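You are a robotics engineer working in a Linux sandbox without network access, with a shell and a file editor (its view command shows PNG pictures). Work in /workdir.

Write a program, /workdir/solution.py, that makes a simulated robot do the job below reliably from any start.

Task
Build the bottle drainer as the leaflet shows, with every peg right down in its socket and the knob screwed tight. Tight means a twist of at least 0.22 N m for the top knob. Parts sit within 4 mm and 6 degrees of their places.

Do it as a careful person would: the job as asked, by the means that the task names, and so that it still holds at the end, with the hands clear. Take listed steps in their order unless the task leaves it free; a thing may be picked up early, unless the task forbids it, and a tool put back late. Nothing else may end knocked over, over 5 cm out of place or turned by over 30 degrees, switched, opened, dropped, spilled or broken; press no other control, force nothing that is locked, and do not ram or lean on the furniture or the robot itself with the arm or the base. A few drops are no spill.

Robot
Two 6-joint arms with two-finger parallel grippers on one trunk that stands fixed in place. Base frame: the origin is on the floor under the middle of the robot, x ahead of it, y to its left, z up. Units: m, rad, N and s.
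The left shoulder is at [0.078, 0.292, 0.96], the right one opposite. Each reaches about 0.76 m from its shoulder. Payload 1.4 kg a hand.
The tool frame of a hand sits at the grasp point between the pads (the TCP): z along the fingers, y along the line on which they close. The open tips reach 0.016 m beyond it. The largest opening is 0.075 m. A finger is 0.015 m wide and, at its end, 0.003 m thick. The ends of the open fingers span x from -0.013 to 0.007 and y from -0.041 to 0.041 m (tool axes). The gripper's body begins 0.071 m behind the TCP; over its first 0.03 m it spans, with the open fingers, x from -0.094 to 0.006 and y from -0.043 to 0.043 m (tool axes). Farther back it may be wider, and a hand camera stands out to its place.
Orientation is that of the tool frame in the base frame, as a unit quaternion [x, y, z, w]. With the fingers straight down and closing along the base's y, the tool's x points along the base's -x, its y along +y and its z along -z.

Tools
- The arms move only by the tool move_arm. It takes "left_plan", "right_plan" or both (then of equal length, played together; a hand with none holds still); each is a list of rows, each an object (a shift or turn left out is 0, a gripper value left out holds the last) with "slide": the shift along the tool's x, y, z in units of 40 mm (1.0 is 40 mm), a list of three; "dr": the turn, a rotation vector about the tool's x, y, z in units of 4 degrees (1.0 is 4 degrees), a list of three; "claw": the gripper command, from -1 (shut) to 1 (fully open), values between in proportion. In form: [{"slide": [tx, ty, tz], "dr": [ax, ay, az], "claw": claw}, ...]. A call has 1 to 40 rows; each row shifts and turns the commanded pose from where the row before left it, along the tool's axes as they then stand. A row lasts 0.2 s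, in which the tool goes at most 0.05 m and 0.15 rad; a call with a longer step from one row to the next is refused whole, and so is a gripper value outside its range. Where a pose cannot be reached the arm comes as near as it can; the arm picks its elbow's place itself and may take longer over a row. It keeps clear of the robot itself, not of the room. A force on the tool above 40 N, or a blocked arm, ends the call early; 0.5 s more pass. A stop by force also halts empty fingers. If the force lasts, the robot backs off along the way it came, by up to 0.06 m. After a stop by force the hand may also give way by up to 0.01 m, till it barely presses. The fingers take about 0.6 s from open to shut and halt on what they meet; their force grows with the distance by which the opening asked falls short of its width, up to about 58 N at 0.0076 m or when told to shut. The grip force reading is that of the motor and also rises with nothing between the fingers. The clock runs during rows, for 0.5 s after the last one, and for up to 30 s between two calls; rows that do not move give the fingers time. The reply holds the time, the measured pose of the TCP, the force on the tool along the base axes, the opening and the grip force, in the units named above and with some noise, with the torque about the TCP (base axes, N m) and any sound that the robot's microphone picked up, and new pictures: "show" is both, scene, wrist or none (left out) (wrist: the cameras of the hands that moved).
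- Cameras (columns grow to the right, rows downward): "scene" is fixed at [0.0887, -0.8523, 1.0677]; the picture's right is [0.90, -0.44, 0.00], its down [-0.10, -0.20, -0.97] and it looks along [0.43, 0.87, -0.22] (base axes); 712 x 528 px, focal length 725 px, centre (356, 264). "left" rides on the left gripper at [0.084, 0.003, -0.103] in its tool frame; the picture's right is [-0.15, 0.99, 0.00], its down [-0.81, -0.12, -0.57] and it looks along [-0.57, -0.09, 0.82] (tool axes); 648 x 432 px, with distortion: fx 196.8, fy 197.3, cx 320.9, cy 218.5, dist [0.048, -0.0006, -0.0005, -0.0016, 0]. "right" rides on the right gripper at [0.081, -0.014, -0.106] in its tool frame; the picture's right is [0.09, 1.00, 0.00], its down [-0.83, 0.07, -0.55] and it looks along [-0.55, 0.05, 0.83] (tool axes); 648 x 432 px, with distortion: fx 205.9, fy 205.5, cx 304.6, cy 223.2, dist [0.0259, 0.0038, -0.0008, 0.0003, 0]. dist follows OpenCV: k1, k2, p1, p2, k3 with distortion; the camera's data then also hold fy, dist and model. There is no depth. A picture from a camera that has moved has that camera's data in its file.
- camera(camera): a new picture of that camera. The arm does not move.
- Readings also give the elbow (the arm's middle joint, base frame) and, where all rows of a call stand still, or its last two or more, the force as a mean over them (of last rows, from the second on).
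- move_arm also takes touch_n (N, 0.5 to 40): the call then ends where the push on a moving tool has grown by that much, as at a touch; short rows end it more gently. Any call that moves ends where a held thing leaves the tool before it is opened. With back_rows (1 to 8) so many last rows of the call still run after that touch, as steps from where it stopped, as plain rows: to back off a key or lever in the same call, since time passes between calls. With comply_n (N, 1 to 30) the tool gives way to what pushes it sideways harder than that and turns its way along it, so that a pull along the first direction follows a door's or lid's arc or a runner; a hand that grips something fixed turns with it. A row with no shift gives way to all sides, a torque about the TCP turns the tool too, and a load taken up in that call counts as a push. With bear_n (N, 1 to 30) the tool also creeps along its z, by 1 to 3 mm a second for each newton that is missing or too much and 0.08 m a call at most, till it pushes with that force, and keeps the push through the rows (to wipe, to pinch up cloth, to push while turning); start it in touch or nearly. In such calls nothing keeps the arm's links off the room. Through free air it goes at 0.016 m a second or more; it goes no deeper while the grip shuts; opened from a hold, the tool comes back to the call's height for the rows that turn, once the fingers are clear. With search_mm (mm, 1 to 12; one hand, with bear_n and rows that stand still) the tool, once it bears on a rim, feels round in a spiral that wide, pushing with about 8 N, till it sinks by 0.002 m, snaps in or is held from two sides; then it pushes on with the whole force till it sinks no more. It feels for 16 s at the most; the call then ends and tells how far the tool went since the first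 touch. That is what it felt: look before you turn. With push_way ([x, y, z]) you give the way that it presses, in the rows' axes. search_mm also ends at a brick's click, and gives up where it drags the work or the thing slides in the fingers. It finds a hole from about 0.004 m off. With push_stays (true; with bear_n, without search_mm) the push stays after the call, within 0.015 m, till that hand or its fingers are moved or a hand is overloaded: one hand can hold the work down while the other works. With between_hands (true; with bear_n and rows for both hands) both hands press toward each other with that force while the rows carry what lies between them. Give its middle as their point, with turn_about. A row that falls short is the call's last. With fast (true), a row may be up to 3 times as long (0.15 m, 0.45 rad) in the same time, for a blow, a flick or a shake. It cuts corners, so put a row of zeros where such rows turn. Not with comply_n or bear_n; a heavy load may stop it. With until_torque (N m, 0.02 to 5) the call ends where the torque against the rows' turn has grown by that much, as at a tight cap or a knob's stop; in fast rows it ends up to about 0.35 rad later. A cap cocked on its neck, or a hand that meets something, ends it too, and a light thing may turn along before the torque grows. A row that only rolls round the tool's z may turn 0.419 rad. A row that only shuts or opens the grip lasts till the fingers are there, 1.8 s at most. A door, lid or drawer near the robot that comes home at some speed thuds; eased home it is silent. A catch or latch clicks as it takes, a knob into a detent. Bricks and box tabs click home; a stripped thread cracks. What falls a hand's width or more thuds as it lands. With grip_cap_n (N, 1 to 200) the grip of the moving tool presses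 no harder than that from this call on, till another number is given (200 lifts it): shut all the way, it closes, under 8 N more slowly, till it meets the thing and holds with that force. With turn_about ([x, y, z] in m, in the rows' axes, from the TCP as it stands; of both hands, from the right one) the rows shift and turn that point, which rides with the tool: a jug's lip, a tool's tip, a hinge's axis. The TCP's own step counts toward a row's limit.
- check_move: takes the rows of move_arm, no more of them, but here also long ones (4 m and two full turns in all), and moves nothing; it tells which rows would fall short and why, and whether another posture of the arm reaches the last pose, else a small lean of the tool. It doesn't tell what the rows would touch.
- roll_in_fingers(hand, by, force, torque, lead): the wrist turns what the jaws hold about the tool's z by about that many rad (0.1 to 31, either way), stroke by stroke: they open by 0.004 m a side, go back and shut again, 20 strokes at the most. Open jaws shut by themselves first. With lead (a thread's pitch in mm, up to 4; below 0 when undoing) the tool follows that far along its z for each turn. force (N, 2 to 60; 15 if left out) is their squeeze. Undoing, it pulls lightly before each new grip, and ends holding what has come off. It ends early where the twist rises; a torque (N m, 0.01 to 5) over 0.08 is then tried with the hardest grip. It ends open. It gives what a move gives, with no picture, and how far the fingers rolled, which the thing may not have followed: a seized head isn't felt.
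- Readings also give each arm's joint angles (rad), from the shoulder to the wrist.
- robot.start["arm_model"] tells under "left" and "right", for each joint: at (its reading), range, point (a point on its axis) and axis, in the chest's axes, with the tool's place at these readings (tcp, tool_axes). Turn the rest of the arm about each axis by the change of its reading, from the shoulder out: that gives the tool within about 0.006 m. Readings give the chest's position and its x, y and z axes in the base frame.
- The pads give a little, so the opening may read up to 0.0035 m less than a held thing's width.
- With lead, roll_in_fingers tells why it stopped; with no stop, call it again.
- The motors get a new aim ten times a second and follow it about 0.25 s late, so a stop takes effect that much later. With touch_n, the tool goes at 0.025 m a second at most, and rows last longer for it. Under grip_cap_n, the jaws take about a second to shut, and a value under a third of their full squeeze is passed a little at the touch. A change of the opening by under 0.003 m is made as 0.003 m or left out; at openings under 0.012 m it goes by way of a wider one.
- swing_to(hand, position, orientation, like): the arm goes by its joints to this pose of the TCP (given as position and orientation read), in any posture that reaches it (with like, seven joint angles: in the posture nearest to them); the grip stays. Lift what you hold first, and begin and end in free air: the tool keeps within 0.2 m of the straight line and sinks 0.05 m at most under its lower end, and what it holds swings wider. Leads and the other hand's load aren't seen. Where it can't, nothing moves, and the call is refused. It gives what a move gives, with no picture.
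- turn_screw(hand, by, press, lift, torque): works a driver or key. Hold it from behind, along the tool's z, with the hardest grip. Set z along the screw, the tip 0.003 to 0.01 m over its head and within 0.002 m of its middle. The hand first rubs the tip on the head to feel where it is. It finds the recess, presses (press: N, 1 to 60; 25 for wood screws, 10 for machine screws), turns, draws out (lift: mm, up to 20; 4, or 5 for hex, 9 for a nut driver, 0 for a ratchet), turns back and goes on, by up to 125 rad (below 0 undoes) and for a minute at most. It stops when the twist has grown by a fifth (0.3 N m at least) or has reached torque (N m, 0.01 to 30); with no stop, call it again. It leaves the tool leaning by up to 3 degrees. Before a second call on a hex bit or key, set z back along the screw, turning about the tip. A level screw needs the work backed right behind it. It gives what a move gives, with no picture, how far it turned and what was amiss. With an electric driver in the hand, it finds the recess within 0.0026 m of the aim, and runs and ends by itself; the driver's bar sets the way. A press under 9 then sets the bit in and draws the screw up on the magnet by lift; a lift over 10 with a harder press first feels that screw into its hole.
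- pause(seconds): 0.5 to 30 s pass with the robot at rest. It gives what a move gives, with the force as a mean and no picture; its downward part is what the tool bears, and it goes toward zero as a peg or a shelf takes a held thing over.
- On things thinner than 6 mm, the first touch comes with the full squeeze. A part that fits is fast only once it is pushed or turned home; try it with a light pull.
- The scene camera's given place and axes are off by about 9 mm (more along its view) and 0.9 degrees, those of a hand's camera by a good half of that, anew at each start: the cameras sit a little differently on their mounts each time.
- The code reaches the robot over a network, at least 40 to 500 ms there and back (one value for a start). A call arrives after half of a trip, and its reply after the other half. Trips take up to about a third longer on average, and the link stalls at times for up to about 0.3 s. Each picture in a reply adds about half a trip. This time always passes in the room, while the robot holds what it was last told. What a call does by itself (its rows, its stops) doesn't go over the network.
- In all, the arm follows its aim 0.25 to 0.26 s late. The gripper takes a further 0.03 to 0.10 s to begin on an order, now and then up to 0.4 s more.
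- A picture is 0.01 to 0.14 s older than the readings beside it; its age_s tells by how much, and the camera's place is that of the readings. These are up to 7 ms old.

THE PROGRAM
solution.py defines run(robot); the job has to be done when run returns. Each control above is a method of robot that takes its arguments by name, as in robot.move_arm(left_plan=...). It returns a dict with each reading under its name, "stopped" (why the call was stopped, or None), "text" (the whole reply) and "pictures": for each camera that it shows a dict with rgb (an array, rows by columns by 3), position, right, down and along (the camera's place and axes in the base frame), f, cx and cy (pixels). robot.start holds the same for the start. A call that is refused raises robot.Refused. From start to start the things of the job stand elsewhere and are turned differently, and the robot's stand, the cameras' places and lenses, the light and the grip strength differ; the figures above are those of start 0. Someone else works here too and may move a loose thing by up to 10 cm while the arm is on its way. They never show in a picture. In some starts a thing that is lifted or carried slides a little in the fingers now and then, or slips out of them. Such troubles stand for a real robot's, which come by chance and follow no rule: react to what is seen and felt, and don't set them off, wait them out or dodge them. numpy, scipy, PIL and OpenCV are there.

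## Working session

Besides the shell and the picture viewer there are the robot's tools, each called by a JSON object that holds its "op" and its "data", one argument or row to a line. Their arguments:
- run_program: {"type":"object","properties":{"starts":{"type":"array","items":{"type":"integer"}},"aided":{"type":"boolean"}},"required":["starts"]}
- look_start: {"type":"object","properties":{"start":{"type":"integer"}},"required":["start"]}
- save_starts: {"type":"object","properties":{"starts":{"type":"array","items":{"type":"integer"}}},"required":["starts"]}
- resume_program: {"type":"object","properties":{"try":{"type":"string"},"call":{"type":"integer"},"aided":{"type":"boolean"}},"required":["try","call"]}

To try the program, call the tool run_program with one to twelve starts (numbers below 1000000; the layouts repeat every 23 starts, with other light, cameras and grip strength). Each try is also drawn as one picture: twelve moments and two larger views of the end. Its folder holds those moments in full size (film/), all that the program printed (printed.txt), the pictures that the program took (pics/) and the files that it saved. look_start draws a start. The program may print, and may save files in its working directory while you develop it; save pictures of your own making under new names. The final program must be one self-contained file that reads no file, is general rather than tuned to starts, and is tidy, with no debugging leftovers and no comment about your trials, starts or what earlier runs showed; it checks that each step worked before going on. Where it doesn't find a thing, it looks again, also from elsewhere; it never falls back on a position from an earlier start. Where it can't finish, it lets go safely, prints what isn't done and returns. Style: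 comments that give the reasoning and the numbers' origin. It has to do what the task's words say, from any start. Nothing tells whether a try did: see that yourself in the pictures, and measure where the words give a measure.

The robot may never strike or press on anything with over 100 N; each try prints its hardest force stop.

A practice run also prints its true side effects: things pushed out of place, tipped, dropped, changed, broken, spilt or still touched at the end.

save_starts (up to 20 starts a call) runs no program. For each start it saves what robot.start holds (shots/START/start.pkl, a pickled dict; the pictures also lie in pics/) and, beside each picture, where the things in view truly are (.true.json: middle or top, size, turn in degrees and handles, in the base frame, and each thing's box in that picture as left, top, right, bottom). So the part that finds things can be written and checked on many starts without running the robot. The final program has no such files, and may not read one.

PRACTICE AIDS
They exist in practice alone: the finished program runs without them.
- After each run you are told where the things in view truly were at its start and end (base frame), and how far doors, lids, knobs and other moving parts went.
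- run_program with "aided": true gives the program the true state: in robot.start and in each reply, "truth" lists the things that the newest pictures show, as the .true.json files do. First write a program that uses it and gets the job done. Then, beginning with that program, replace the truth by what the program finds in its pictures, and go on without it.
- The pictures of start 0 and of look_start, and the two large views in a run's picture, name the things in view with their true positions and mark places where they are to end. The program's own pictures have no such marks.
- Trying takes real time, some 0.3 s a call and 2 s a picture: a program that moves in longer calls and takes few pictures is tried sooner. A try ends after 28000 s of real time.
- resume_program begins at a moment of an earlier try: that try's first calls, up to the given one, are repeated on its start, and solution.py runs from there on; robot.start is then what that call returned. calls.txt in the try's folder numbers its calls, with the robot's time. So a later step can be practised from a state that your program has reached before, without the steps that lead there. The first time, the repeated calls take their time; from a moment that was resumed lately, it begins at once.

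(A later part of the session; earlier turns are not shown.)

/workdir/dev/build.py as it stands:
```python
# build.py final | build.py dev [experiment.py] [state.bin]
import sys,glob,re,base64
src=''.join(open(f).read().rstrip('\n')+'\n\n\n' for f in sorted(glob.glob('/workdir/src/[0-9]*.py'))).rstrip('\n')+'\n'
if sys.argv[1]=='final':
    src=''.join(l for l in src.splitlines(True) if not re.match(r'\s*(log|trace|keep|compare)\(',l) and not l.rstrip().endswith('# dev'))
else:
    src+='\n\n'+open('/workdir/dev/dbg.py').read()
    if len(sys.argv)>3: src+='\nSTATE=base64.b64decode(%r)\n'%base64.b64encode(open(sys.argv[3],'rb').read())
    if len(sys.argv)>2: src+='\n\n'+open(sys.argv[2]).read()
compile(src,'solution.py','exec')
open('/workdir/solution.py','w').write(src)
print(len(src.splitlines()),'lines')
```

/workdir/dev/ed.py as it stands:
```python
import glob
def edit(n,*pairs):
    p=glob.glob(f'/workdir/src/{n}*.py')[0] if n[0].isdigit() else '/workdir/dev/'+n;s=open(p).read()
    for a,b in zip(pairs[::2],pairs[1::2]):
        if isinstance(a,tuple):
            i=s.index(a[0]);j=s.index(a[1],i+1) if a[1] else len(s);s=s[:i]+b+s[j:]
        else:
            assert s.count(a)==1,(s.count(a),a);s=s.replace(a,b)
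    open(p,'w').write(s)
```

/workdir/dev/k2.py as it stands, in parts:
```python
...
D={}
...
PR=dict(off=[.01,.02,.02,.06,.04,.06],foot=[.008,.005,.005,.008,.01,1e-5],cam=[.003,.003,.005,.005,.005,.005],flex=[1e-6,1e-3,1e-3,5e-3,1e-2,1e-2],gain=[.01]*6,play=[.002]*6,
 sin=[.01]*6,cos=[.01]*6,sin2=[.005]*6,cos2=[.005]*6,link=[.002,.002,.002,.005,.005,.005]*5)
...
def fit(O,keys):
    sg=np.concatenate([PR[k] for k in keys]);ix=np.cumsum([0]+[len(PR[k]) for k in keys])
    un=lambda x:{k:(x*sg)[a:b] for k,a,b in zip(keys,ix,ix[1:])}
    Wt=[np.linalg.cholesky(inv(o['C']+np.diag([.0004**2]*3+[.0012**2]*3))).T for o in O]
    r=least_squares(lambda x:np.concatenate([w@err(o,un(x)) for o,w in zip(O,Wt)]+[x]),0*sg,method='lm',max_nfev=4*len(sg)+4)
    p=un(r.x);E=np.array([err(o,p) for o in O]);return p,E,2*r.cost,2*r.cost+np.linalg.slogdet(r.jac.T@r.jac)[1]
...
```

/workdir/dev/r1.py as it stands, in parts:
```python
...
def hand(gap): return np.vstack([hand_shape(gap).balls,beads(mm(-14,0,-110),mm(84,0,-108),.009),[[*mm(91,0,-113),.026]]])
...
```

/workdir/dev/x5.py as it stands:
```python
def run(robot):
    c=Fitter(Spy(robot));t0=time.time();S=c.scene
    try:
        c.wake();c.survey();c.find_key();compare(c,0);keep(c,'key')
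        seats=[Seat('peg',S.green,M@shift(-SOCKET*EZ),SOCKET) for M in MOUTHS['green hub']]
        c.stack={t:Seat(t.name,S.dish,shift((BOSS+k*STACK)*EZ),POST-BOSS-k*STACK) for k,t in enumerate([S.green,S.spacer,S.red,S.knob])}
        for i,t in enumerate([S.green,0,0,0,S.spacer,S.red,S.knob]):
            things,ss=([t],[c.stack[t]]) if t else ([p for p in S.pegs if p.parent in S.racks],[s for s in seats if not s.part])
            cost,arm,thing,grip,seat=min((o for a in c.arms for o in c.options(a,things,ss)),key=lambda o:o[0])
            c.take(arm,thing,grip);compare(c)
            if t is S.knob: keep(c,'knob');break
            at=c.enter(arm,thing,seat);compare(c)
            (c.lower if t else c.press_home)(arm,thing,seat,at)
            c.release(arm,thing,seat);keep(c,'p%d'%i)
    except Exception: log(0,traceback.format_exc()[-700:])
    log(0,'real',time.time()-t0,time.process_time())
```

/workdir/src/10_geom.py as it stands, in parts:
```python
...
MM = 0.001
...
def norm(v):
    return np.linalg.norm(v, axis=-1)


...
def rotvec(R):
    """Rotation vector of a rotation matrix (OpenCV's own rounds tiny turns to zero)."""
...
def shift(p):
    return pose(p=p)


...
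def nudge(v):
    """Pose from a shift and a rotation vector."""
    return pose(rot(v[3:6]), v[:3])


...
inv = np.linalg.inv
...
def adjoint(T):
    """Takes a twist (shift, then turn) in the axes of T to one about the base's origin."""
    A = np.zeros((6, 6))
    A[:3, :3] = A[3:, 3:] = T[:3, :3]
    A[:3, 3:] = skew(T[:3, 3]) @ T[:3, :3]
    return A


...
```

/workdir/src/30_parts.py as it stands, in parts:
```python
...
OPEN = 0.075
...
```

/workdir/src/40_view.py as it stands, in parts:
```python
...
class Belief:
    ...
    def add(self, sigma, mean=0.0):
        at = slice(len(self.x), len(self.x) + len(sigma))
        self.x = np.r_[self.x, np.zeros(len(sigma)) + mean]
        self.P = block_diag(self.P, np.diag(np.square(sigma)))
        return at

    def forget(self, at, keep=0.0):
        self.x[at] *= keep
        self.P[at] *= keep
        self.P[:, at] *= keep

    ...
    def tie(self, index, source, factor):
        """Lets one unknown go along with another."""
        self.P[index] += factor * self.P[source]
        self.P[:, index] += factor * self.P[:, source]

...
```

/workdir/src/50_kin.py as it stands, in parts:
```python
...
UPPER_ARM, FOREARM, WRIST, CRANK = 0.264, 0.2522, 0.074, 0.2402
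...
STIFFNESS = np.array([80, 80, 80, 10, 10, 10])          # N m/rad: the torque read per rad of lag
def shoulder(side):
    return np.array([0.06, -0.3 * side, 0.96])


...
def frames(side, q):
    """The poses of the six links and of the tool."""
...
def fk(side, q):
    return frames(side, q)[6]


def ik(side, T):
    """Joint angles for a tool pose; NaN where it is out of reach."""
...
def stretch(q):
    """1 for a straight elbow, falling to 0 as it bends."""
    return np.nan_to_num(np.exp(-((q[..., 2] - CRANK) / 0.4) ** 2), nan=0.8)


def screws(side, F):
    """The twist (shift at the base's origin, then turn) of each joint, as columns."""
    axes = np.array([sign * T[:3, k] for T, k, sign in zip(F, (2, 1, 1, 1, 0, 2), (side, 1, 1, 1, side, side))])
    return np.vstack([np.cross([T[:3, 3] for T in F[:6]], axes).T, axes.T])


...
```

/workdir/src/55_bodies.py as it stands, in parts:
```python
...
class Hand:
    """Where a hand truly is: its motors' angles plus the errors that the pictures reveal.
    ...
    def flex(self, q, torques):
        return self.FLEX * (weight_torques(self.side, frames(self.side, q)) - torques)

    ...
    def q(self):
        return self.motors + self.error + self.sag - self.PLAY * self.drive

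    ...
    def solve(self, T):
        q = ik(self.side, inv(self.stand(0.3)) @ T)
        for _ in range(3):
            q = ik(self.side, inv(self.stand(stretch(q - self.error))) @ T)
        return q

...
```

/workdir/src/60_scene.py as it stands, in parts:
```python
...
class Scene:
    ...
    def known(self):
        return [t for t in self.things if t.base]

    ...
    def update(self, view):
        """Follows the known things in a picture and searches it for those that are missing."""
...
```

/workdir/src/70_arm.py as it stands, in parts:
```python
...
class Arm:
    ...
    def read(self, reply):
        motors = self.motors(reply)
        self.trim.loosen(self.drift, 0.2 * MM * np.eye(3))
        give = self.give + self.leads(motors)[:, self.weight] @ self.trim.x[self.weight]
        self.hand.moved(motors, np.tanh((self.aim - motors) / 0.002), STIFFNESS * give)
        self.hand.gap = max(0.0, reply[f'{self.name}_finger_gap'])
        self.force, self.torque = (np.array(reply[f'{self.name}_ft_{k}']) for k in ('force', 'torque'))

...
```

```bash
cd /workdir/dev && for f in k1 k2 k3 k4 k5 k6 k7; do echo "## $f"; cat $f.py; done
```

```text
## k1
from lib import *
r=sys.argv[1];c=state(r,'end');S=c.scene;b=S.belief;V=records(r,'views');V=[v for v in V if not(v['n']<=10)]
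tr={}
for n,x in records(r,'calls'):
    for t in x.get('truth') or []: tr[(t['name'],tuple(t['centre']))]=t
tr=list(tr.values());A=[];B=[]
for t in tr:
    n=NAMES.get(t['name'],t['name']);cs=[x for x in S.known() if x.name==n]
    if cs:
        x=min(cs,key=lambda x:norm(x.pose()[:2,3]-t['centre'][:2]));A.append(x.pose()[:2,3]);B.append(t['centre'][:2])
views=[View(picture(r,v['shot']),c.arms[v['arm']=='right'].camera) for v in V]
FREE=b.add([0]*6);Hand.WOBBLE=Hand.WOBBLE*0;p0=Camera.pose;m0=Camera.motion
for a in c.arms: b.forget(a.hand.wobble)
Camera.pose=lambda s:p0(s)@nudge(b.x[FREE])
def mo(s):
    M=m0(s);M[:6,FREE]=adjoint(s.pose());return M
Camera.motion=mo
b.P[:]=0;b.loosen(S.table.scale_at,np.eye(1)*1e-6)
for t in S.things:
    if t.parent is S.table: t.loosen(spread(4,.15,.05,2))
    elif t.name=='peg': t.loosen(IN_RACK)
out=[];W={}
for p in range(3):
    if p==2: b.P[:]=0
    for k,(v,view) in enumerate(zip(V,views)):
        for a,s in zip(c.arms,v['state']): a.hand.moved(*s[:2]);a.hand.gap=s[2]
        h=view.camera.hand;b.forget(FREE);b.loosen(FREE,np.diag([.006]*3+[.02]*3))
        if p: b.x[FREE]=W[k]
        else:
            E=inv(view.camera.pose())@v['T'];b.x[FREE]=np.r_[E[:3,3],rotvec(E)]
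        th=S.in_view(view,S.known());f=S.fit(view,th,span=10 if p==0 else 0);W[k]=b.x[FREE].copy()
        if p==2:
            T=view.camera.pose();M=adjoint(inv(T))@view.camera.motion()[:6]
            out.append(dict(v,side=h.side,motors=h.motors,drive=h.drive,Tm=T,C=M@b.P@M.T,score=f.score,hits=f.hits.sum(),mount=view.camera.mount))
# similarity gauge from truth
A=[];B=[]
for t in tr:
    n=NAMES.get(t['name'],t['name']);cs=[x for x in S.known() if x.name==n]
    if cs:
        x=min(cs,key=lambda x:norm(x.pose()[:2,3]-t['centre'][:2]));A.append(apply(x.pose(),EZ*.05)[:2]@[1,1j]);B.append(np.array(t['centre'][:2])@[1,1j])
A=np.array(A);B=np.array(B);k,d=np.linalg.lstsq(np.c_[A,A*0+1],B,rcond=None)[0]
zt=np.mean([t['foot_top_z'][0] for t in tr if 'hub' in t['name'] or 'spacer' in t['name'] or 'dish' in t['name']])
print(r,'gauge',abs(k).round(4),(np.angle(k)/DEG).round(2),'res',(abs(k*A+d-B)*1e3).round(1),'scores',np.array([o['score'] for o in out]).round(2).min())
for o in out:
    T=o['Tm'];p=k*(T[:2,3]@[1,1j])+d;o['Tm']=pose(rot(np.angle(k)*EZ)@T[:3,:3],[p.real,p.imag,zt+abs(k)*(T[2,3]-S.table.height)])
pickle.dump(out,open(f'cam_{r}.pkl','wb'))
## k2
from lib import *
from scipy.optimize import least_squares
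D={}
for s in (1,3,4,5,6,7):
    for o in pickle.load(open(f'cam_014_{s}.pkl','rb')):
        if o['hits']>120 and o['score']>.5:
            o['tau']=weight_torques(o['side'],frames(o['side'],o['motors']));D.setdefault((s,o['side']),[]).append(o)
PR=dict(off=[.01,.02,.02,.06,.04,.06],foot=[.008,.005,.005,.008,.01,1e-5],cam=[.003,.003,.005,.005,.005,.005],flex=[1e-6,1e-3,1e-3,5e-3,1e-2,1e-2],gain=[.01]*6,play=[.002]*6,
 sin=[.01]*6,cos=[.01]*6,sin2=[.005]*6,cos2=[.005]*6,link=[.002,.002,.002,.005,.005,.005]*5)
def model(o,p):
    m=o['motors'];g=lambda k:p.get(k,0);s=o['side'];mc=m-[0,.5,1.5,0,1.57,0]
    q=m+p['off']+(Hand.FLEX+g('flex'))*o['tau']-(Hand.PLAY+g('play'))*o['drive']+g('gain')*mc+g('sin')*np.sin(mc)+g('cos')*(np.cos(mc)-1)+g('sin2')*np.sin(2*mc)+g('cos2')*(np.cos(2*mc)-1)
    at=shift(shoulder(s));F=frames(s,q);T=F[6]
    if 'link' in p:
        for k in range(4,-1,-1): T=F[k]@nudge(p['link'][6*k:6*k+6])@inv(F[k])@T
    return at@nudge(p['foot']+[0,0,0,0,-.015,0])@inv(at)@T@o['mount']@nudge(p['cam'])
def err(o,p):
    E=inv(model(o,p))@o['Tm'];return np.r_[E[:3,3],rotvec(E)]
def fit(O,keys):
    sg=np.concatenate([PR[k] for k in keys]);ix=np.cumsum([0]+[len(PR[k]) for k in keys])
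    un=lambda x:{k:(x*sg)[a:b] for k,a,b in zip(keys,ix,ix[1:])}
    Wt=[np.linalg.cholesky(inv(o['C']+np.diag([.0004**2]*3+[.0012**2]*3))).T for o in O]
    r=least_squares(lambda x:np.concatenate([w@err(o,un(x)) for o,w in zip(O,Wt)]+[x]),0*sg,method='lm',max_nfev=4*len(sg)+4)
    p=un(r.x);E=np.array([err(o,p) for o in O]);return p,E,2*r.cost,2*r.cost+np.linalg.slogdet(r.jac.T@r.jac)[1]
if __name__=='__main__':
  base=['off','foot','cam']
  for k,O in D.items():
    line=''
    for extra in ([],['flex'],['gain'],['play'],['sin','cos'],['link']):
        p,E,c,ev=fit(O,base+extra);line+=' | %s %.1f %.1f %d/%d'%(extra[:1],norm(E[:,:3]).mean()*1e3,norm(E[:,3:]).mean()*1e3,c,ev)
        if not extra: p0=p
    print(k,len(O),line);print('    ',{k:(v*1e3).round() for k,v in p0.items()})
## k3
import k2
from k2 import *
def model(o,p):
    m=o['motors'];g=lambda k:p.get(k,0);s=o['side'];mc=m-[0,.5,1.5,0,1.57,0]
    q=m+p['off']+(Hand.FLEX+g('flex'))*o['tau']-(Hand.PLAY+g('play'))*o['drive']+g('gain')*mc
    at=shift(shoulder(s));F=frames(s,q);T=F[6]
    for k in range(6,-1,-1):
        if 'L%d'%k in p: T=F[k]@shift(p['L%d'%k])@inv(F[k])@T
    if 'tool' in p: T=T@nudge(p['tool'])
    return at@nudge(p['foot']+[0,0,0,0,-.015,0])@inv(at)@T@o['mount']@nudge(p['cam'])
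k2.model=model
PR.update({'L%d'%k:[.015]*3 for k in range(7)},tool=[.015]*3+[.05]*3)
if __name__=='__main__':
  base=['off','foot','cam']
  for k in [(1,-1),(1,1),(3,-1),(3,1),(4,-1),(7,1)]:
    O=D[k];print(k)
    for extra in ([],['L0'],['L1'],['L2'],['L3'],['L4'],['L6'],['tool']):
        p,E,c,ev=fit(O,base+extra);print('   %s %.1f %.1f %d/%d'%(extra[:1],norm(E[:,:3]).mean()*1e3,norm(E[:,3:]).mean()*1e3,c,ev),*[(v*1e3).round().astype(int) for k,v in p.items()])
## k4
from k3 import *
for k in [(1,1),(4,-1)]:
    O=D[k];p,E,c,ev=fit(O,['off','foot','cam','L1']);print(k)
    for o,e in zip(O,E):
        R=o['Tm'][:3,:3];print(o['n'],o['motors'].round(2),(R@e[:3]*1e3).round(1),(R@e[3:]*1e3).round(0),round(o['score'],2),int(o['hits']))
for r in ('014_1','014_4'):
  for nm in ('key','end'):
    c=state(r,nm);b=c.scene.belief;sd=np.sqrt(np.diag(b.P));a=c.arms[r=='014_1']
    print(r,nm,*[(b.x[at]*1e3).round().astype(int) for at in(a.hand.offsets,a.hand.footing,a.camera.at)],b.x[:2]);print('        ',*[(sd[at]*1e3).round(1) for at in(a.hand.offsets,a.hand.footing,a.camera.at)])
## k5
from k3 import *
for k,O in D.items():
    p,E,c,ev=fit([o for o in O if o['motors'][2]>1.2],['off','foot','cam']);print(k,'%.1f %.1f %d'%(norm(E[:,:3]).mean()*1e3,norm(E[:,3:]).mean()*1e3,c),*[(v*1e3).round().astype(int) for k,v in p.items()])
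    for o in sorted(O,key=lambda o:o['motors'][2]):
      if o['motors'][2]<1.2:
        e=err(o,p);R=o['Tm'][:3,:3];F=frames(k[1],o['motors']);u=unit((F[3]-F[1])[:3,3]);w=R@e[3:];d=R@e[:3]+np.cross(w,F[3][:3,3]-o['Tm'][:3,3])
        print('     ',o['motors'].round(2),'foot radial %.1f res radial at J4 %.1f'%(p['foot'][:3]@u*1e3,d@u*1e3),'tcp',((R@e[:3]+np.cross(w,F[6][:3,3]-o['Tm'][:3,3]))@F[0][:3,:3]*1e3).round(1),(w@F[0][:3,:3]*1e3).round(0),round(o['score'],2))
## k6
from lib import *
for r,h,s in(('014_1','right',1),('013_1','right',1),('014_3','left',-1),('014_4','left',-1)):
    last=None
    for n,x in records(r,'calls'):
        if h+'_position' in x:
            q=np.delete(x[h+'_joint angles'],2)
            if q[2]<.85 and (last is None or norm(q-last)>.01):
                T=fk(s,q);last=q
                print(r,np.array(x[h+'_joint angles']),((T[:3,3]-x[h+'_position'])*1e3).round(1),(rotvec(T[:3,:3]@Rotation.from_quat(x[h+'_orientation']).as_matrix().T)*1e3).round(),(np.array(x[h+'_elbow'])-frames(s,q)[2][:3,3])*1e3,x['stopped'])
## k7
from lib import *
def alltruth(s):
    th={}
    for s2 in (s,s+23):
        for f in glob.glob(f'/workdir/shots/{s2}/pics/000_*.true.json'):
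            for t in json.load(open(f))['things']: th.setdefault((t['name'],s2),t)
    return th
for s in range(23):
    th=alltruth(s);out=[]
    for n in ('drip dish','green hub','red hub','wooden spacer','top knob'):
        r=[min(norm(np.array(t['centre'][:2])-shoulder(k)[:2]) for k in(1,-1)) for (m,_),t in th.items() if m==n]
        out.append('%s %s'%(n.split()[0][:3],'/'.join('%.3f'%x for x in r)))
    print(s,'  '.join(out))
m=pickle.load(open('../shots/0/start.pkl','rb'))['arm_model']['right'];print(m['range'])
```

```bash
cd /workdir/dev && OMP_NUM_THREADS=1 python k5.py | cut -c1-170
```

```text
(1, -1) 1.0 3.4 137 [ -8   9  -5 -28 -30 -34] [-8  0 -1  2 -7  0] [ 6 -3 -4 -2  3  0]
      [-0.13  1.26  0.5   1.34  0.92 -1.15] foot radial -7.7 res radial at J4 0.7 tcp [-0.1 -1.7 -2.7] [ 2.  5. -3.] 0.6
      [ 0.28  1.3   0.75  0.2   1.1  -0.63] foot radial -7.4 res radial at J4 -0.6 tcp [-0.6 -0.4 -0.1] [-2.  0.  1.] 0.65
      [1.09 1.2  0.86 0.68 2.63 1.09] foot radial -3.4 res radial at J4 -1.1 tcp [-0.6  0.3 -0.2] [ 3. -3.  1.] 0.64
      [ 0.95  0.75  1.06  1.18  1.71 -0.56] foot radial -4.3 res radial at J4 -0.4 tcp [-0.7 -0.6 -0.2] [-1.  1.  1.] 0.64
(1, 1) 0.8 3.1 141 [17  2 18 61 36 52] [19 -2 -4 -2 -9  0] [  0  -1   3 -10   1   2]
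      [-0.12  1.04  0.51  1.31  1.36 -0.47] foot radial 16.1 res radial at J4 -13.0 tcp [-14.5 -20.4  -6.8] [ -2.  15. -39.] 0.69
      [1.04 1.25 0.64 0.91 2.09 0.82] foot radial 7.4 res radial at J4 -2.1 tcp [-1.5  0.3  0.1] [ 0. -2.  4.] 0.66
      [-0.21  0.63  0.74  1.36  1.62  0.16] foot radial 12.1 res radial at J4 -4.7 tcp [-4.9 -6.  -2.9] [  1.   4. -11.] 0.72
(3, -1) 0.9 2.6 90 [  1   6   6 -68   4 -25] [-14  -1   2   1  -6   0] [ 2  6  0  5 -2 -2]
      [0.53 1.24 0.43 1.22 1.63 0.  ] foot radial -10.9 res radial at J4 5.4 tcp [ 5.  -3.  -6.1] [ -7.   9. -11.] 0.78
      [-0.39  0.86  0.61  1.49  1.03 -0.66] foot radial -10.5 res radial at J4 2.1 tcp [ 2.3 -3.5 -3.2] [ 3.  6. -7.] 0.66
      [ 0.36  1.11  1.03  0.29  0.49 -0.72] foot radial -12.7 res radial at J4 -1.3 tcp [-0.8  0.1  0.9] [ 4. -4. -1.] 0.7
      [1.13 0.66 1.16 1.05 2.44 0.88] foot radial -3.7 res radial at J4 -0.7 tcp [-0.4  0.2 -0.4] [3. 0. 1.] 0.73
(3, 1) 0.6 2.4 89 [ -1   5  -9  45   2 -24] [ 9  2 -3 -3  3  0] [ 6  7  2 -7  4  0]
      [0.79 0.95 0.46 1.2  1.91 0.89] foot radial 5.1 res radial at J4 -2.4 tcp [-2.1 -0.   0.1] [-2. -2.  0.] 0.75
      [0.48 0.7  0.64 1.4  1.57 0.04] foot radial 5.0 res radial at J4 -0.9 tcp [-0.9  0.   0.3] [ 0. -2.  2.] 0.69
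      [-0.2   0.66  0.71  1.4   1.65  0.24] foot radial 4.8 res radial at J4 -0.2 tcp [-0.6 -1.2 -0.2] [ 2.  2. -0.] 0.72
      [ 0.18  0.98  0.84  1.27  1.48 -0.73] foot radial 8.0 res radial at J4 -1.0 tcp [-0.4  0.   0.3] [ 3. -3.  1.] 0.76
      [-0.62  0.45  1.17  1.25  0.89 -1.15] foot radial 3.3 res radial at J4 0.8 tcp [ 0.4 -0.1  0.9] [-1. -1. -0.] 0.66
(4, -1) 1.0 2.9 133 [ -9   7  -7 -52  -5 -55] [-14  -5   2   1   1   0] [ 1  3  1 -2 -4 -4]
      [-0.2   1.16  0.43  1.22  0.98 -0.82] foot radial -13.3 res radial at J4 8.0 tcp [ 8.3 -0.2 -5.9] [ 1.  7. -4.] 0.63
      [0.81 1.22 0.64 1.35 1.64 0.86] foot radial -5.9 res radial at J4 -0.3 tcp [ 0.1  0.8 -0.4] [ 1. -2.  1.] 0.81
      [-0.21  0.67  0.8   1.39  1.65  0.25] foot radial -10.8 res radial at J4 -0.6 tcp [ 0.2  1.  -0.8] [-2. -1. -5.] 0.67
      [ 0.87  0.76  1.    1.38  1.29 -0.76] foot radial -4.2 res radial at J4 -0.3 tcp [ 0.  -0.3 -0.3] [ 2. -1.  2.] 0.68
(4, 1) 0.8 2.9 106 [  5  -4   7  10  13 -15] [ 5  1 -2  3  1  0] [-3  4  4 -5  4  4]
      [0.8  0.9  0.5  1.23 1.89 0.71] foot radial 2.5 res radial at J4 -1.3 tcp [-0.8  0.2 -0.5] [ 2. -1. -1.] 0.7
      [-0.37  0.88  0.61  1.42  1.04 -0.4 ] foot radial 2.7 res radial at J4 -1.7 tcp [-1.1 -0.8 -1. ] [ 1. -1. -0.] 0.65
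      [0.47 0.71 0.67 1.4  1.57 0.04] foot radial 2.6 res radial at J4 -0.5 tcp [-0.5  1.4 -0.4] [0. 0. 0.] 0.64
      [-0.17  1.15  0.92  0.3   0.51 -0.62] foot radial 4.6 res radial at J4 -0.1 tcp [ 0.2 -0.6 -0.1] [ 2. -2.  1.] 0.57
(5, -1) 0.9 2.5 88 [ -4   7   4  14 -17  -2] [ 4  1  0  1 -4  0] [ 3 -5  0 -1  2  0]
      [ 0.35  1.03  0.45  1.12  1.59 -0.65] foot radial 3.0 res radial at J4 -2.1 tcp [-1.2  0.4 -0.2] [-0. -4.  0.] 0.66
      [0.46 0.79 0.53 1.46 1.58 0.02] foot radial 2.4 res radial at J4 0.0 tcp [ 0.1 -0.2  0. ] [ 1. -0.  0.] 0.6
      [-0.2   0.7   0.66  1.42  1.66  0.2 ] foot radial 3.0 res radial at J4 -10.4 tcp [-5.2  3.  -4. ] [-14. -18.   4.] 0.61
      [1.19 1.1  0.89 0.86 2.72 1.09] foot radial 0.6 res radial at J4 0.0 tcp [ 0.4  0.8 -0. ] [ 2. -2. -0.] 0.62
      [-0.29  0.57  1.1   1.45  1.4  -0.09] foot radial 3.2 res radial at J4 0.6 tcp [ 1.1 -0.5  1.2] [ 2. -6. -1.] 0.62
(5, 1) 1.0 2.7 129 [ -5  12   1  -9 -16 -57] [ -1   1  -1  -1 -11   0] [  5   1 -10   5  -4  -7]
      [-0.09  1.36  0.46  0.8   0.54 -0.79] foot radial -1.7 res radial at J4 0.5 tcp [ 0.3  0.2 -1.4] [4. 1. 1.] 0.66
      [0.81 1.11 0.65 1.43 1.64 0.85] foot radial -0.3 res radial at J4 -0.4 tcp [ 0.7 -0.5 -0.2] [-2. -4. -2.] 0.79
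      [-0.2   0.72  0.66  1.43  1.66  0.28] foot radial -2.1 res radial at J4 -3.8 tcp [-2.2  1.1 -1.5] [-3. -5. -7.] 0.65
      [-0.06  0.77  1.04  1.41  1.34 -1.03] foot radial -1.9 res radial at J4 0.3 tcp [ 1.  -0.7 -0.5] [ 2. -2. -1.] 0.7
(6, -1) 0.9 2.1 95 [  3   6   2  25  11 -40] [ 6 -2 -3 -1 -6  0] [-4 -3  2 -4  7  7]
      [ 0.91  1.08  0.42  1.38  1.68 -0.11] foot radial 3.6 res radial at J4 -2.3 tcp [-1.4 -0.1 -1.2] [ 2. -2.  1.] 0.71
      [-0.21  0.7   0.69  1.4   1.64  0.24] foot radial 2.4 res radial at J4 0.2 tcp [0.1 0.  0.3] [ 1. -0.  1.] 0.7
      [-0.25  1.02  0.71  1.42  1.46 -0.5 ] foot radial 4.0 res radial at J4 0.1 tcp [1.  0.6 0.4] [-0. -4. -2.] 0.73
      [-0.47  1.06  0.84  0.82  0.48 -1.08] foot radial 3.6 res radial at J4 0.1 tcp [ 0.1 -0.3 -0.1] [-2.  1.  1.] 0.59
(6, 1) 0.9 2.8 107 [  2  -4   6  -2   4 -12] [ 2  0 -1  0  2  0] [-5 -2 -4  7 -2  2]
      [ 0.26  1.02  0.44  1.42  1.69 -0.18] foot radial 0.9 res radial at J4 -0.7 tcp [-0.4 -0.2  0.2] [ 1. -2. -1.] 0.63
      [1.08 1.18 0.72 1.35 2.35 1.31] foot radial 0.8 res radial at J4 -0.3 tcp [ 0.1 -0.7  0.6] [ 1. -2. -0.] 0.68
      [0.76 1.11 0.87 0.28 1.97 0.31] foot radial 1.2 res radial at J4 -0.4 tcp [-0.1 -1.1  0.4] [ 1. -2.  2.] 0.64
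      [ 0.09  0.87  1.16  1.2   0.5  -1.49] foot radial 1.2 res radial at J4 -1.1 tcp [ 0.3  0.6 -0.4] [ 2. -5. -3.] 0.58
(7, -1) 1.0 3.4 102 [ -3  10   0  -5  -7 -19] [-1 -1 -1  0 -8  0] [-7  0  0 -1 -2  2]
      [ 0.09  0.84  0.49  1.23  1.73 -0.2 ] foot radial -1.8 res radial at J4 0.5 tcp [ 0.4 -0.5  0.4] [ 0. -0. -0.] 0.64
      [0.99 1.21 0.53 1.06 2.74 1.13] foot radial -0.3 res radial at J4 1.1 tcp [ 0.8  0.4 -0.2] [-2.  1.  1.] 0.7
      [ 0.71  1.18  0.85  0.5   1.12 -0.81] foot radial -0.6 res radial at J4 -0.3 tcp [-0.6  0.   0.4] [-3.  1. -2.] 0.65
      [-0.45  0.56  1.07  1.26  0.79 -0.34] foot radial -2.0 res radial at J4 1.5 tcp [0.6 0.5 1.2] [3. 1. 1.] 0.61
      [0.7  1.05 1.2  0.19 2.46 0.74] foot radial -0.6 res radial at J4 0.8 tcp [ 0.7  0.2 -0.4] [3. 0. 1.] 0.69
(7, 1) 0.7 2.1 76 [  9   9  13  15  31 -29] [  8   3  -2   2 -13   0] [ 3 -1  2 -1  2  0]
      [1.22 1.05 0.48 1.49 2.63 1.31] foot radial 4.5 res radial at J4 -1.3 tcp [-1.3 -0.  -0.4] [-3.  2.  1.] 0.72
      [0.56 1.08 0.54 0.91 1.53 0.61] foot radial 7.5 res radial at J4 -3.5 tcp [-3.2 -2.3 -2. ] [ 3.  1. -3.] 0.76
      [-0.69  1.23  0.62  1.51  0.35 -1.67] foot radial 4.2 res radial at J4 -0.8 tcp [-0.6  1.2  0.1] [ 1. -2.  1.] 0.64
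      [0.45 0.74 0.63 1.4  1.53 0.04] foot radial 5.9 res radial at J4 -0.5 tcp [-0.8  0.4  0.2] [1. 0. 1.] 0.69
      [-0.28  1.17  0.65  1.27  1.35 -0.42] foot radial 6.7 res radial at J4 -1.7 tcp [-1.5  0.3 -0.3] [-0. -1.  1.] 0.73
      [-0.21  0.67  0.73  1.38  1.64  0.25] foot radial 4.8 res radial at J4 -1.8 tcp [-1.  -0.2 -1.4] [ 2. -1. -2.] 0.7
      [1.03 1.08 0.94 0.5  2.51 0.82] foot radial 6.5 res radial at J4 -0.2 tcp [-0.6 -0.3  0.6] [-1.  1. -1.] 0.67
      [ 0.28  0.87  1.19 -0.    1.55  0.03] foot radial 8.2 res radial at J4 -0.3 tcp [ 0.6 -0.6 -0.1] [  1.  -4. -25.] 0.81
```

```bash
cd /workdir/dev && cat > k8.py <<'E'
import k2
from k2 import *
PR['foot']=[.012,.005,.005,.008,.01,.03];PR['off']=[.03,.02,.02,.06,.04,.06]
V=dict(way='r',n=1,lam=0,cap=.15,w=1)
def corr(s,q,G):
    goal=G@fk(s,q);x=q.copy()
    for _ in range(V['n']):
        F=frames(s,x);J=adjoint(shift(-F[6][:3,3]))@screws(s,F);e=np.r_[(goal-F[6])[:3,3],rotvec(goal@inv(F[6]))]
        W=np.r_[1,1,1,[V['w']]*3];J=J*W[:,None];e=e*W
        d=J.T@np.linalg.solve(J@J.T+(V['lam']**2+1e-12)*np.eye(6),e)
        x=x+d
    d=x-q;return d*min(1,V['cap']/np.abs(d).max())
def model(o,p):
    m=o['motors'];s=o['side'];q=m+p['off']+Hand.FLEX*o['tau']-Hand.PLAY*o['drive']
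    at=shift(shoulder(s));G=at@nudge(p['foot']+[0,0,0,0,-.018,0])@inv(at)
    if V['way']=='o': return G@fk(s,q)@o['mount']@nudge(p['cam'])
    if V['way']=='r': t=q+corr(s,q,G)
    else:
        t=q
        for _ in range(3 if m[2]>1.3 else 7): t=t+(1 if m[2]>1.3 else .8)*(q-corr(s,t,inv(G))-t)
    return fk(s,t)@o['mount']@nudge(p['cam'])
k2.model=model
if __name__=='__main__':
  for v in eval(sys.argv[1]):
    V.update(v);line=''
    for k in [(1,1),(3,-1),(4,-1),(7,1)]:
        p,E,c,ev=fit([o for o in D[k] if not(k==(7,1) and abs(o['motors'][2]-1.19)<.01)],['off','foot','cam']);line+=' | %.1f max %.1f c%d yaw %d'%(norm(E[:,:3]).mean()*1e3,norm(E[:,:3]).max()*1e3,c,p['foot'][5]*1e3)
    print(V,line,flush=True)
E
export OMP_NUM_THREADS=1; (time python k8.py "[dict(way='o'),dict(way='r'),dict(cap=.12),dict(cap=.2),dict(cap=.15,lam=.01),dict(lam=.02),dict(lam=.01,n=2)]") > a.txt 2>&1 & (time python k8.py "[dict(way='t'),dict(lam=.01),dict(lam=.02)]") > b.txt 2>&1; wait; cat a.txt b.txt
```

```text
{'way': 'o', 'n': 1, 'lam': 0, 'cap': 0.15, 'w': 1}  | 3.4 max 15.4 c3178 yaw 2 | 1.7 max 6.5 c468 yaw -1 | 1.8 max 8.1 c495 yaw 3 | 1.1 max 3.6 c201 yaw 4
{'way': 'r', 'n': 1, 'lam': 0, 'cap': 0.15, 'w': 1}  | 0.9 max 2.5 c189 yaw 59 | 1.1 max 3.3 c146 yaw 19 | 1.1 max 2.1 c162 yaw 4 | 0.8 max 1.6 c116 yaw 26
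{'way': 'r', 'n': 1, 'lam': 0, 'cap': 0.12, 'w': 1}  | 1.1 max 3.0 c231 yaw 56 | 1.3 max 3.9 c184 yaw 17 | 1.3 max 3.4 c178 yaw 4 | 0.9 max 1.6 c137 yaw 19
{'way': 'r', 'n': 1, 'lam': 0, 'cap': 0.2, 'w': 1}  | 1.2 max 4.7 c399 yaw 72 | 1.2 max 2.6 c178 yaw 21 | 1.2 max 2.2 c178 yaw 4 | 0.9 max 1.9 c144 yaw 33
{'way': 'r', 'n': 1, 'lam': 0.01, 'cap': 0.15, 'w': 1}  | 0.9 max 2.6 c196 yaw 63 | 1.0 max 3.1 c134 yaw 21 | 1.1 max 2.2 c158 yaw 4 | 0.8 max 1.6 c112 yaw 30
{'way': 'r', 'n': 1, 'lam': 0.02, 'cap': 0.15, 'w': 1}  | 1.1 max 2.7 c241 yaw 75 | 1.0 max 2.6 c150 yaw 29 | 1.1 max 2.4 c168 yaw 5 | 0.8 max 1.7 c135 yaw 12
{'way': 'r', 'n': 2, 'lam': 0.01, 'cap': 0.15, 'w': 1}  | 1.3 max 2.5 c306 yaw 93 | 0.9 max 2.0 c134 yaw 25 | 1.0 max 1.9 c145 yaw 5 | 1.0 max 1.7 c151 yaw 17

real	0m59.876s
user	0m59.499s
sys	0m0.080s
{'way': 't', 'n': 1, 'lam': 0, 'cap': 0.15, 'w': 1}  | 1.4 max 2.9 c322 yaw 45 | 1.3 max 3.1 c237 yaw 25 | 1.0 max 1.8 c152 yaw 5 | 1.4 max 2.3 c251 yaw 10
{'way': 't', 'n': 1, 'lam': 0.01, 'cap': 0.15, 'w': 1}  | 1.4 max 2.9 c310 yaw 49 | 1.3 max 4.7 c267 yaw 25 | 1.0 max 1.8 c156 yaw 5 | 1.2 max 1.7 c185 yaw 13
{'way': 't', 'n': 1, 'lam': 0.02, 'cap': 0.15, 'w': 1}  | 1.5 max 3.1 c338 yaw 69 | 1.4 max 5.0 c333 yaw 29 | 1.1 max 1.9 c181 yaw 6 | 0.8 max 1.6 c122 yaw 30

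real	1m29.005s
user	1m27.488s
sys	0m0.075s
```

```bash
cd /workdir/dev && python - <<'E'
s=open('k8.py').read()
s=s.replace("    else:\n        t=q\n","    elif V['way']=='m': t=q+corr(s,m,G)\n    else:\n        t=q\n")
s=s.replace("[(1,1),(3,-1),(4,-1),(7,1)]","[(1,1),(1,-1),(3,-1),(4,-1),(7,1)]")
open('k8.py','w').write(s)
E
export OMP_NUM_THREADS=1; (python k8.py "[dict(way='m'),dict(lam=.01),dict(lam=.02),dict(lam=.01,n=2),dict(lam=.02,n=2),dict(lam=.03,n=2)]") > a.txt 2>&1 & (python k8.py "[dict(way='m',n=3,lam=.02),dict(lam=.03),dict(lam=.05),dict(n=4,lam=.03),dict(n=6,lam=.05)]") > b.txt 2>&1; wait; cat a.txt b.txt | sed "s/'//g; s/, w: 1//"
```

```text
{way: m, n: 1, lam: 0, cap: 0.15}  | 0.7 max 2.2 c121 yaw 57 | 1.0 max 2.5 c159 yaw 8 | 0.9 max 2.8 c125 yaw 19 | 1.1 max 2.0 c151 yaw 4 | 0.9 max 1.6 c107 yaw 26
{way: m, n: 1, lam: 0.01, cap: 0.15}  | 0.7 max 2.2 c120 yaw 60 | 0.9 max 2.3 c153 yaw 11 | 0.9 max 2.5 c110 yaw 21 | 1.0 max 2.1 c146 yaw 4 | 0.8 max 1.5 c98 yaw 31
{way: m, n: 1, lam: 0.02, cap: 0.15}  | 0.8 max 2.2 c137 yaw 73 | 1.0 max 2.0 c173 yaw 35 | 0.9 max 2.0 c131 yaw 30 | 1.0 max 2.3 c156 yaw 5 | 0.9 max 1.8 c125 yaw 24
{way: m, n: 2, lam: 0.01, cap: 0.15}  | 1.6 max 2.6 c379 yaw 107 | 0.9 max 1.9 c154 yaw 17 | 0.9 max 2.1 c133 yaw 25 | 1.0 max 1.7 c142 yaw 4 | 1.2 max 1.8 c166 yaw 16
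{way: m, n: 2, lam: 0.02, cap: 0.15}  | 1.3 max 2.2 c263 yaw 78 | 0.9 max 1.9 c157 yaw 20 | 0.9 max 2.1 c139 yaw 26 | 1.0 max 1.8 c145 yaw 5 | 0.9 max 1.6 c127 yaw 23
{way: m, n: 2, lam: 0.03, cap: 0.15}  | 1.1 max 2.1 c228 yaw 87 | 1.0 max 1.9 c176 yaw 37 | 1.1 max 2.2 c171 yaw 31 | 1.0 max 1.8 c155 yaw 5 | 0.8 max 1.5 c108 yaw 41
{way: m, n: 3, lam: 0.02, cap: 0.15}  | 1.7 max 2.8 c381 yaw 98 | 0.9 max 1.9 c155 yaw 18 | 0.9 max 2.2 c139 yaw 26 | 1.0 max 1.7 c144 yaw 5 | 1.1 max 1.6 c151 yaw 18
{way: m, n: 3, lam: 0.03, cap: 0.15}  | 1.4 max 2.5 c296 yaw 85 | 0.9 max 1.9 c160 yaw 22 | 1.0 max 2.2 c146 yaw 27 | 1.0 max 1.7 c146 yaw 5 | 0.9 max 1.6 c119 yaw 26
{way: m, n: 3, lam: 0.05, cap: 0.15}  | 1.2 max 4.0 c422 yaw 113 | 1.1 max 3.2 c226 yaw 10 | 1.4 max 5.0 c337 yaw 47 | 1.1 max 2.9 c196 yaw 8 | 0.9 max 1.8 c137 yaw 6
{way: m, n: 4, lam: 0.03, cap: 0.15}  | 1.5 max 2.7 c325 yaw 84 | 0.9 max 1.9 c156 yaw 19 | 0.9 max 2.2 c141 yaw 26 | 1.0 max 1.7 c145 yaw 5 | 1.0 max 1.6 c134 yaw 21
{way: m, n: 6, lam: 0.05, cap: 0.15}  | 1.5 max 2.7 c337 yaw 96 | 0.9 max 1.9 c162 yaw 23 | 1.0 max 2.2 c149 yaw 27 | 1.0 max 1.7 c147 yaw 5 | 0.8 max 1.5 c114 yaw 34
```

```bash
cd /workdir/dev && cat > k9.py <<'E'
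from k8 import *
V.update(way='m',lam=.01);PR['foot'][5]=.06;PR['off'][0]=.06;PR['foot'][4]=.02
for k,O in D.items():
    p,E,c,ev=fit([o for o in O if not(k==(7,1) and abs(o['motors'][2]-1.19)<.01) and not (k[0]==5 and abs(o['motors'][2]-.66)<.006)],['off','foot','cam'])
    print(k,'%.1f max %.1f c%d'%(norm(E[:,:3]).mean()*1e3,norm(E[:,:3]).max()*1e3,c),*[(v*1e3).round().astype(int) for v in p.values()],'net yaw',round(1e3*(p['foot'][5]*k[1]+p['off'][0])))
E
OMP_NUM_THREADS=1 python k9.py
```

```text
(1, -1) 0.9 max 2.3 c153 [  4  11  -5 -29 -30 -33] [-8  0 -1  2 -5 12] [ 6 -3 -4 -2  3  0] net yaw -7
(1, 1) 0.7 max 2.2 c115 [-44   5  16  61  39  51] [20 -2 -3  0 -8 61] [ 0 -2  3 -9  2  3] net yaw 17
(3, -1) 0.9 max 2.5 c109 [ 22   8   5 -67   4 -25] [-14  -1   2   1  -5  21] [ 2  6 -1  5 -2 -2] net yaw 1
(3, 1) 0.7 max 1.2 c109 [ -9   5  -9  46   2 -24] [ 9  2 -3 -2  5  8] [ 6  7  2 -7  4  0] net yaw -1
(4, -1) 1.0 max 2.1 c146 [ -4   8  -7 -52  -5 -56] [-14  -5   1   1   3   5] [ 1  3  1 -2 -4 -4] net yaw -9
(4, 1) 0.8 max 2.0 c126 [ 58  -2   5  11  13 -15] [  5   1  -2   3   4 -54] [-3  4  4 -4  4  4] net yaw 5
(5, -1) 0.9 max 2.1 c116 [  0   6   5  13 -18  -2] [ 5  1 -1  2 -1  4] [ 3 -5  0 -1  2  0] net yaw -4
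(5, 1) 1.1 max 2.3 c173 [ -1  13   1 -10 -16 -57] [-1  1 -1  0 -8 -4] [  5   1 -11   5  -4  -7] net yaw -5
(6, -1) 0.8 max 2.4 c117 [ -7   6   2  24  11 -40] [  6  -2  -3  -1  -4 -10] [-4 -3  2 -4  7  7] net yaw 3
(6, 1) 0.8 max 1.7 c140 [ 37  -4   6  -3   4 -12] [  2   1  -1   0   5 -36] [-5 -2 -3  8 -2  2] net yaw 2
(7, -1) 1.0 max 2.7 c123 [ -7   9   0  -5  -8 -19] [-1 -1 -1  0 -4 -4] [-7  0  0 -1 -2  2] net yaw -3
(7, 1) 0.8 max 1.6 c96 [-27   9  12  17  31 -29] [  8   3  -2   2 -11  36] [ 3 -1  3 -1  3  1] net yaw 8
```

```bash
cd /workdir/dev && cp -r ../src src_bak2 && python - <<'E'
from ed import edit
edit('50',('def screws','def weight_torques'),'''def screws(side, F, about=np.zeros(3)):
    """The twist (shift at a point, then turn) of each joint, as columns."""
    axes = np.stack([sign * T[..., :3, k] for T, k, sign in zip(F, (2, 1, 1, 1, 0, 2), (side, 1, 1, 1, side, side))], -1)
    places = np.stack([T[..., :3, 3] - about for T in F[:6]], -1)
    return np.concatenate([np.cross(places, axes, axis=-2), axes], -2)


def jacobian(side, F):
    return screws(side, F, F[6][..., :3, 3])


def damped_inverse(J):
    return np.swapaxes(J, -1, -2) @ inv(J @ np.swapaxes(J, -1, -2) + 1e-4 * np.eye(6))


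''',"    return np.nan_to_num(np.exp(-((q[..., 2] - CRANK) / 0.4) ** 2), nan=0.8)","    return np.exp(-((q[..., 2] - CRANK) / 0.4) ** 2)")
edit('55',("    STRAY =","    halo = 1.5"),"",
("        self.offsets = belief","    def flex"),'''        self.offsets, self.wobble = belief.add([0.035, 0.008, 0.009, 0.045, 0.022, 0.04]), belief.add(self.WOBBLE)
        # The readings are amended as if the arm's base stood elsewhere, such that in spite of the
        # joints' offsets the TCP is about right while the hand points down.
        self.footing = belief.add([0.002, 0.003, 0.002, 0.004, 0.007, 0.005], [0, 0, 0, 0, -0.021, 0])
        for part, joint, lever in ((0, 2, 0.24), (0, 3, 0.24), (2, 3, -0.044), (5, 0, -side), (5, 4, 0.33 * side)):
            belief.tie(self.footing.start + part, self.offsets.start + joint, lever)
        self.motors, self.drive, self.gap = np.zeros(6), np.zeros(6), OPEN
        self.sag, self.known = np.zeros(6), (None, None, None)

    def moved(self, motors, drive, torques=0.0):
        """Takes new motor angles, the way (-1 to 1) in which each leans on its link, and what it exerts."""
        keep = 0.97 * np.exp(-np.abs(motors - self.motors).sum() / 0.8)
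        self.belief.forget(self.wobble, keep)
        self.belief.loosen(self.wobble, np.diag(self.WOBBLE) * np.sqrt(1 - keep ** 2))
        self.motors, self.drive, self.sag = motors, drive, self.flex(motors, torques)

    def loosen(self):
        self.belief.loosen(self.wobble, np.diag(6 * self.WOBBLE))

''',
("    @property\n    def error","class Limb"),'''    def amendment(self, motors):
        """What the joints add to stand in for the displaced base, and how that depends on the displacement."""
        F, at = frames(self.side, motors), shift(shoulder(self.side))
        footing, inverse = self.belief.x[self.footing], damped_inverse(jacobian(self.side, F))
        move = (at @ nudge(footing) @ inv(at) @ F[6] - F[6])[..., :3, 3:]
        step = (inverse[..., :3] @ move)[..., 0] + inverse[..., 3:] @ footing[3:]
        return step, np.minimum(1, self.MOST / np.abs(step).max(-1, keepdims=True)), inverse

    def motors_for(self, q, rounds=8):
        motors = bare = q - self.belief.x[self.offsets] - self.belief.x[self.wobble]
        for _ in range(rounds):
            step, share, _ = self.amendment(np.nan_to_num(motors))
            motors = bare - share * step
        return motors

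    def posture(self):
        """The links' true angles and poses."""
        x = self.belief.x
        bare = self.motors + x[self.offsets] + x[self.wobble] + self.sag - self.PLAY * self.drive
        key = bare.tobytes() + x[self.footing].tobytes()
        if self.known[0] != key:
            step, share, _ = self.amendment(self.motors)
            self.known = key, bare + share * step, frames(self.side, bare + share * step)
        return self.known[1:]

    @property
    def q(self):
        return self.posture()[0]

    def pose(self, link=6):
        return self.posture()[1][link]

    def solve(self, T):
        return ik(self.side, T)

    def leeway(self, q):
        return np.minimum(leeway(self.motors_for(q - self.sag, 2)), leeway(q) + 0.02)

    def motion(self):
        step, share, inverse = self.amendment(self.motors)
        rate, k = inverse @ adjoint(shift(shoulder(self.side) - self.pose()[:3, 3])), np.abs(step).argmax()
        M = np.zeros((7, len(self.belief.x)))
        M[:6, self.offsets] = M[:6, self.wobble] = screws(self.side, self.posture()[1])
        M[:6, self.footing] = M[:6, self.offsets] @ (share * (rate - (share < 1) * np.outer(step / step[k], rate[k])))
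        return M


''',"        return self.hand.frames()[self.link]","        return self.hand.pose(self.link)",
"    halo = 1.5 * MM","    MOST = 0.15     # rad: the amendment grows as the elbow straightens, and is cut short at this size\n    halo = 1.5 * MM",
'''        """What the joints add to stand in for the displaced base, and how that depends on the displacement."""''','''        """The joints' step that stands in for the displaced base, the share of it that is made, and its map."""''')
edit('70',"        J = (adjoint(shift(-F[6][:3, 3])) @ screws(self.side, F))[:3]","        J = jacobian(self.side, F)[:3]",
"        J = adjoint(shift(-F[6][:3, 3])) @ screws(self.side, F)","        J = jacobian(self.side, F)",
"J.T @ inv(J @ J.T + 1e-4 * np.eye(6))[:, :3]","damped_inverse(J)[:, :3]",
("            ahead, motors = ways","            yield np.clip"),'''            ahead = ways * friction + weight + self.give
            sag = self.hand.flex(self.hand.motors_for(q, 1), STIFFNESS * (weight + self.give))
            motors = self.hand.motors_for(q - sag + Hand.PLAY * np.tanh(ahead / 0.002))
''')
edit('75',"F = self.hand.frames(q)","F = frames(self.hand.side, q)","6 * stretch(q[ok])","4 * stretch(q[ok])")
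E
grep -n "\.error\|\.frames(\|stray" ../src/*.py; cat g1.py g4.py g5.py
```

```text
from lib import *
D={}
for r in ('014_1','014_3','014_4','014_5','014_6','014_7'):
    for l in open(rundir(r)+'/dbg.txt'):
        if l.startswith('LAG'):
            v=np.array(l.split()[1:],float);D.setdefault((r,v[0]),[]).append(np.r_[v,weight_torques(v[0],frames(v[0],v[1:7]))])
for j in range(6):
    print('J',j+1)
    for names in (['1','w'],['1','w','t'],['1','w','t','wt'],['1','w','q'],['1','w','t','wt','q']):
        C=[];R=[];dof=0;live=[]
        for k,v in D.items():
            v=np.array(v);v=v[(v[:,7+j]!=0)&(v[:,3]>.9)];w=v[:,7+j];t=v[:,26+j];q=v[:,1+j]-[0,.5,1.5,0,1.57,0][j]
            F={'1':w*0+1,'w':w,'t':t,'wt':w*abs(t),'q':q};A=np.array([F[n] for n in names]).T
            c=np.linalg.lstsq(A,v[:,13+j],rcond=1e-6)[0];C.append(c);R+=list(v[:,13+j]-A@c);dof+=len(v)-len(names);live+=list(v[:,13+j]-v[:,20+j])
        print('  ',names,'rms %.1f (live %.1f)'%(np.sqrt(np.sum(np.square(R))/dof),np.std(live)),np.mean(C,0).round(1),np.std(C,0).round(1))
from lib import *
from scipy.optimize import minimize
D={}
for r in ('014_1','014_3','014_4','014_5','014_6','014_7'):
    for l in open(rundir(r)+'/dbg.txt'):
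        if l.startswith('LAG'):
            v=np.array(l.split()[1:],float)
            if v[3]>.9: D.setdefault((r,v[0]),[]).append(v)
def parts(v):
    F=frames(v[0],v[1:7]);J=adjoint(shift(-F[6][:3,3]))@screws(v[0],F);t=weight_torques(v[0],F)
    fr=np.array([4.3,3.7+1.1*abs(t[1]),9.4,10.2,8.4,6.5]);return v[13:19]-fr*v[7:13],J,v[7:13]!=0
A=[parts(v) for V in D.values() for v in V];R=np.array([a[0] for a in A if a[2].all()]);print(np.corrcoef(R.T).round(2))
def nll(x,A):
    s=0
    for r,J,m in A:
        Ji=inv(J);C=(np.diag(x[:6]**2)+Ji@np.diag(np.r_[x[6:9],[x[9]]*3]**2)@Ji.T)[np.ix_(m,m)]
        s+=r[m]@np.linalg.solve(C,r[m])+np.linalg.slogdet(C)[1]
    return s
o=minimize(nll,np.r_[[2.]*6,1,1,1,1],args=(A,));print(o.x,o.fun,nll(np.r_[R.std(0),0,0,0,0],A))
for k in list(D)[:4]:
    E=np.array([(parts(v)[1]@(parts(v)[0]*parts(v)[2]))[:3] for v in D[k]]);print(k);print(E.T.round(0).astype(int))
exec(open('g4.py').read().split('A=[parts')[0])
SEQ=[[(*parts(v),frames(v[0],v[1:7])[6][:3,:3],v[7:13]) for v in V] for V in D.values()]
def nll(p,tool):
    s=0
    for A in SEQ:
        x=np.zeros(12);P=np.diag(np.r_[[p[8]**2*2]*3,[p[9]**2*2]*3,[p[11]**2]*6])
        for r,J,m,R,w in A:
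            Ji=inv(J);H=np.c_[Ji@(block_diag(R,R) if tool else np.eye(6)),np.diag(w)][m]
            d=np.r_[[p[10]]*6,[1]*6];x=x*d;P=P*np.outer(d,d)+np.diag(np.r_[[p[8]**2]*3,[p[9]**2]*3,[0]*6])
            C=(np.diag(p[:6]**2)+Ji@np.diag(np.repeat(p[6:8],3)**2)@Ji.T)[np.ix_(m,m)]+H@P@H.T
            e=r[m]-H@x;K=P@H.T@inv(C);s+=e@np.linalg.solve(C,e)+np.linalg.slogdet(C)[1];x=x+K@e;P=P-K@H@P
    return s
for tool in (0,1):
    o=minimize(nll,np.r_[[2.]*6,.5,1,.3,.5,.9,1],args=(tool,),options=dict(maxiter=30));print(o.x,o.fun)
```

```bash
cd /workdir && sed -i 's/\[S.green,0,0,0,S.spacer/[S.green,S.spacer/' dev/x5.py && python dev/build.py dev dev/x5.py
```

```text
1869 lines
```

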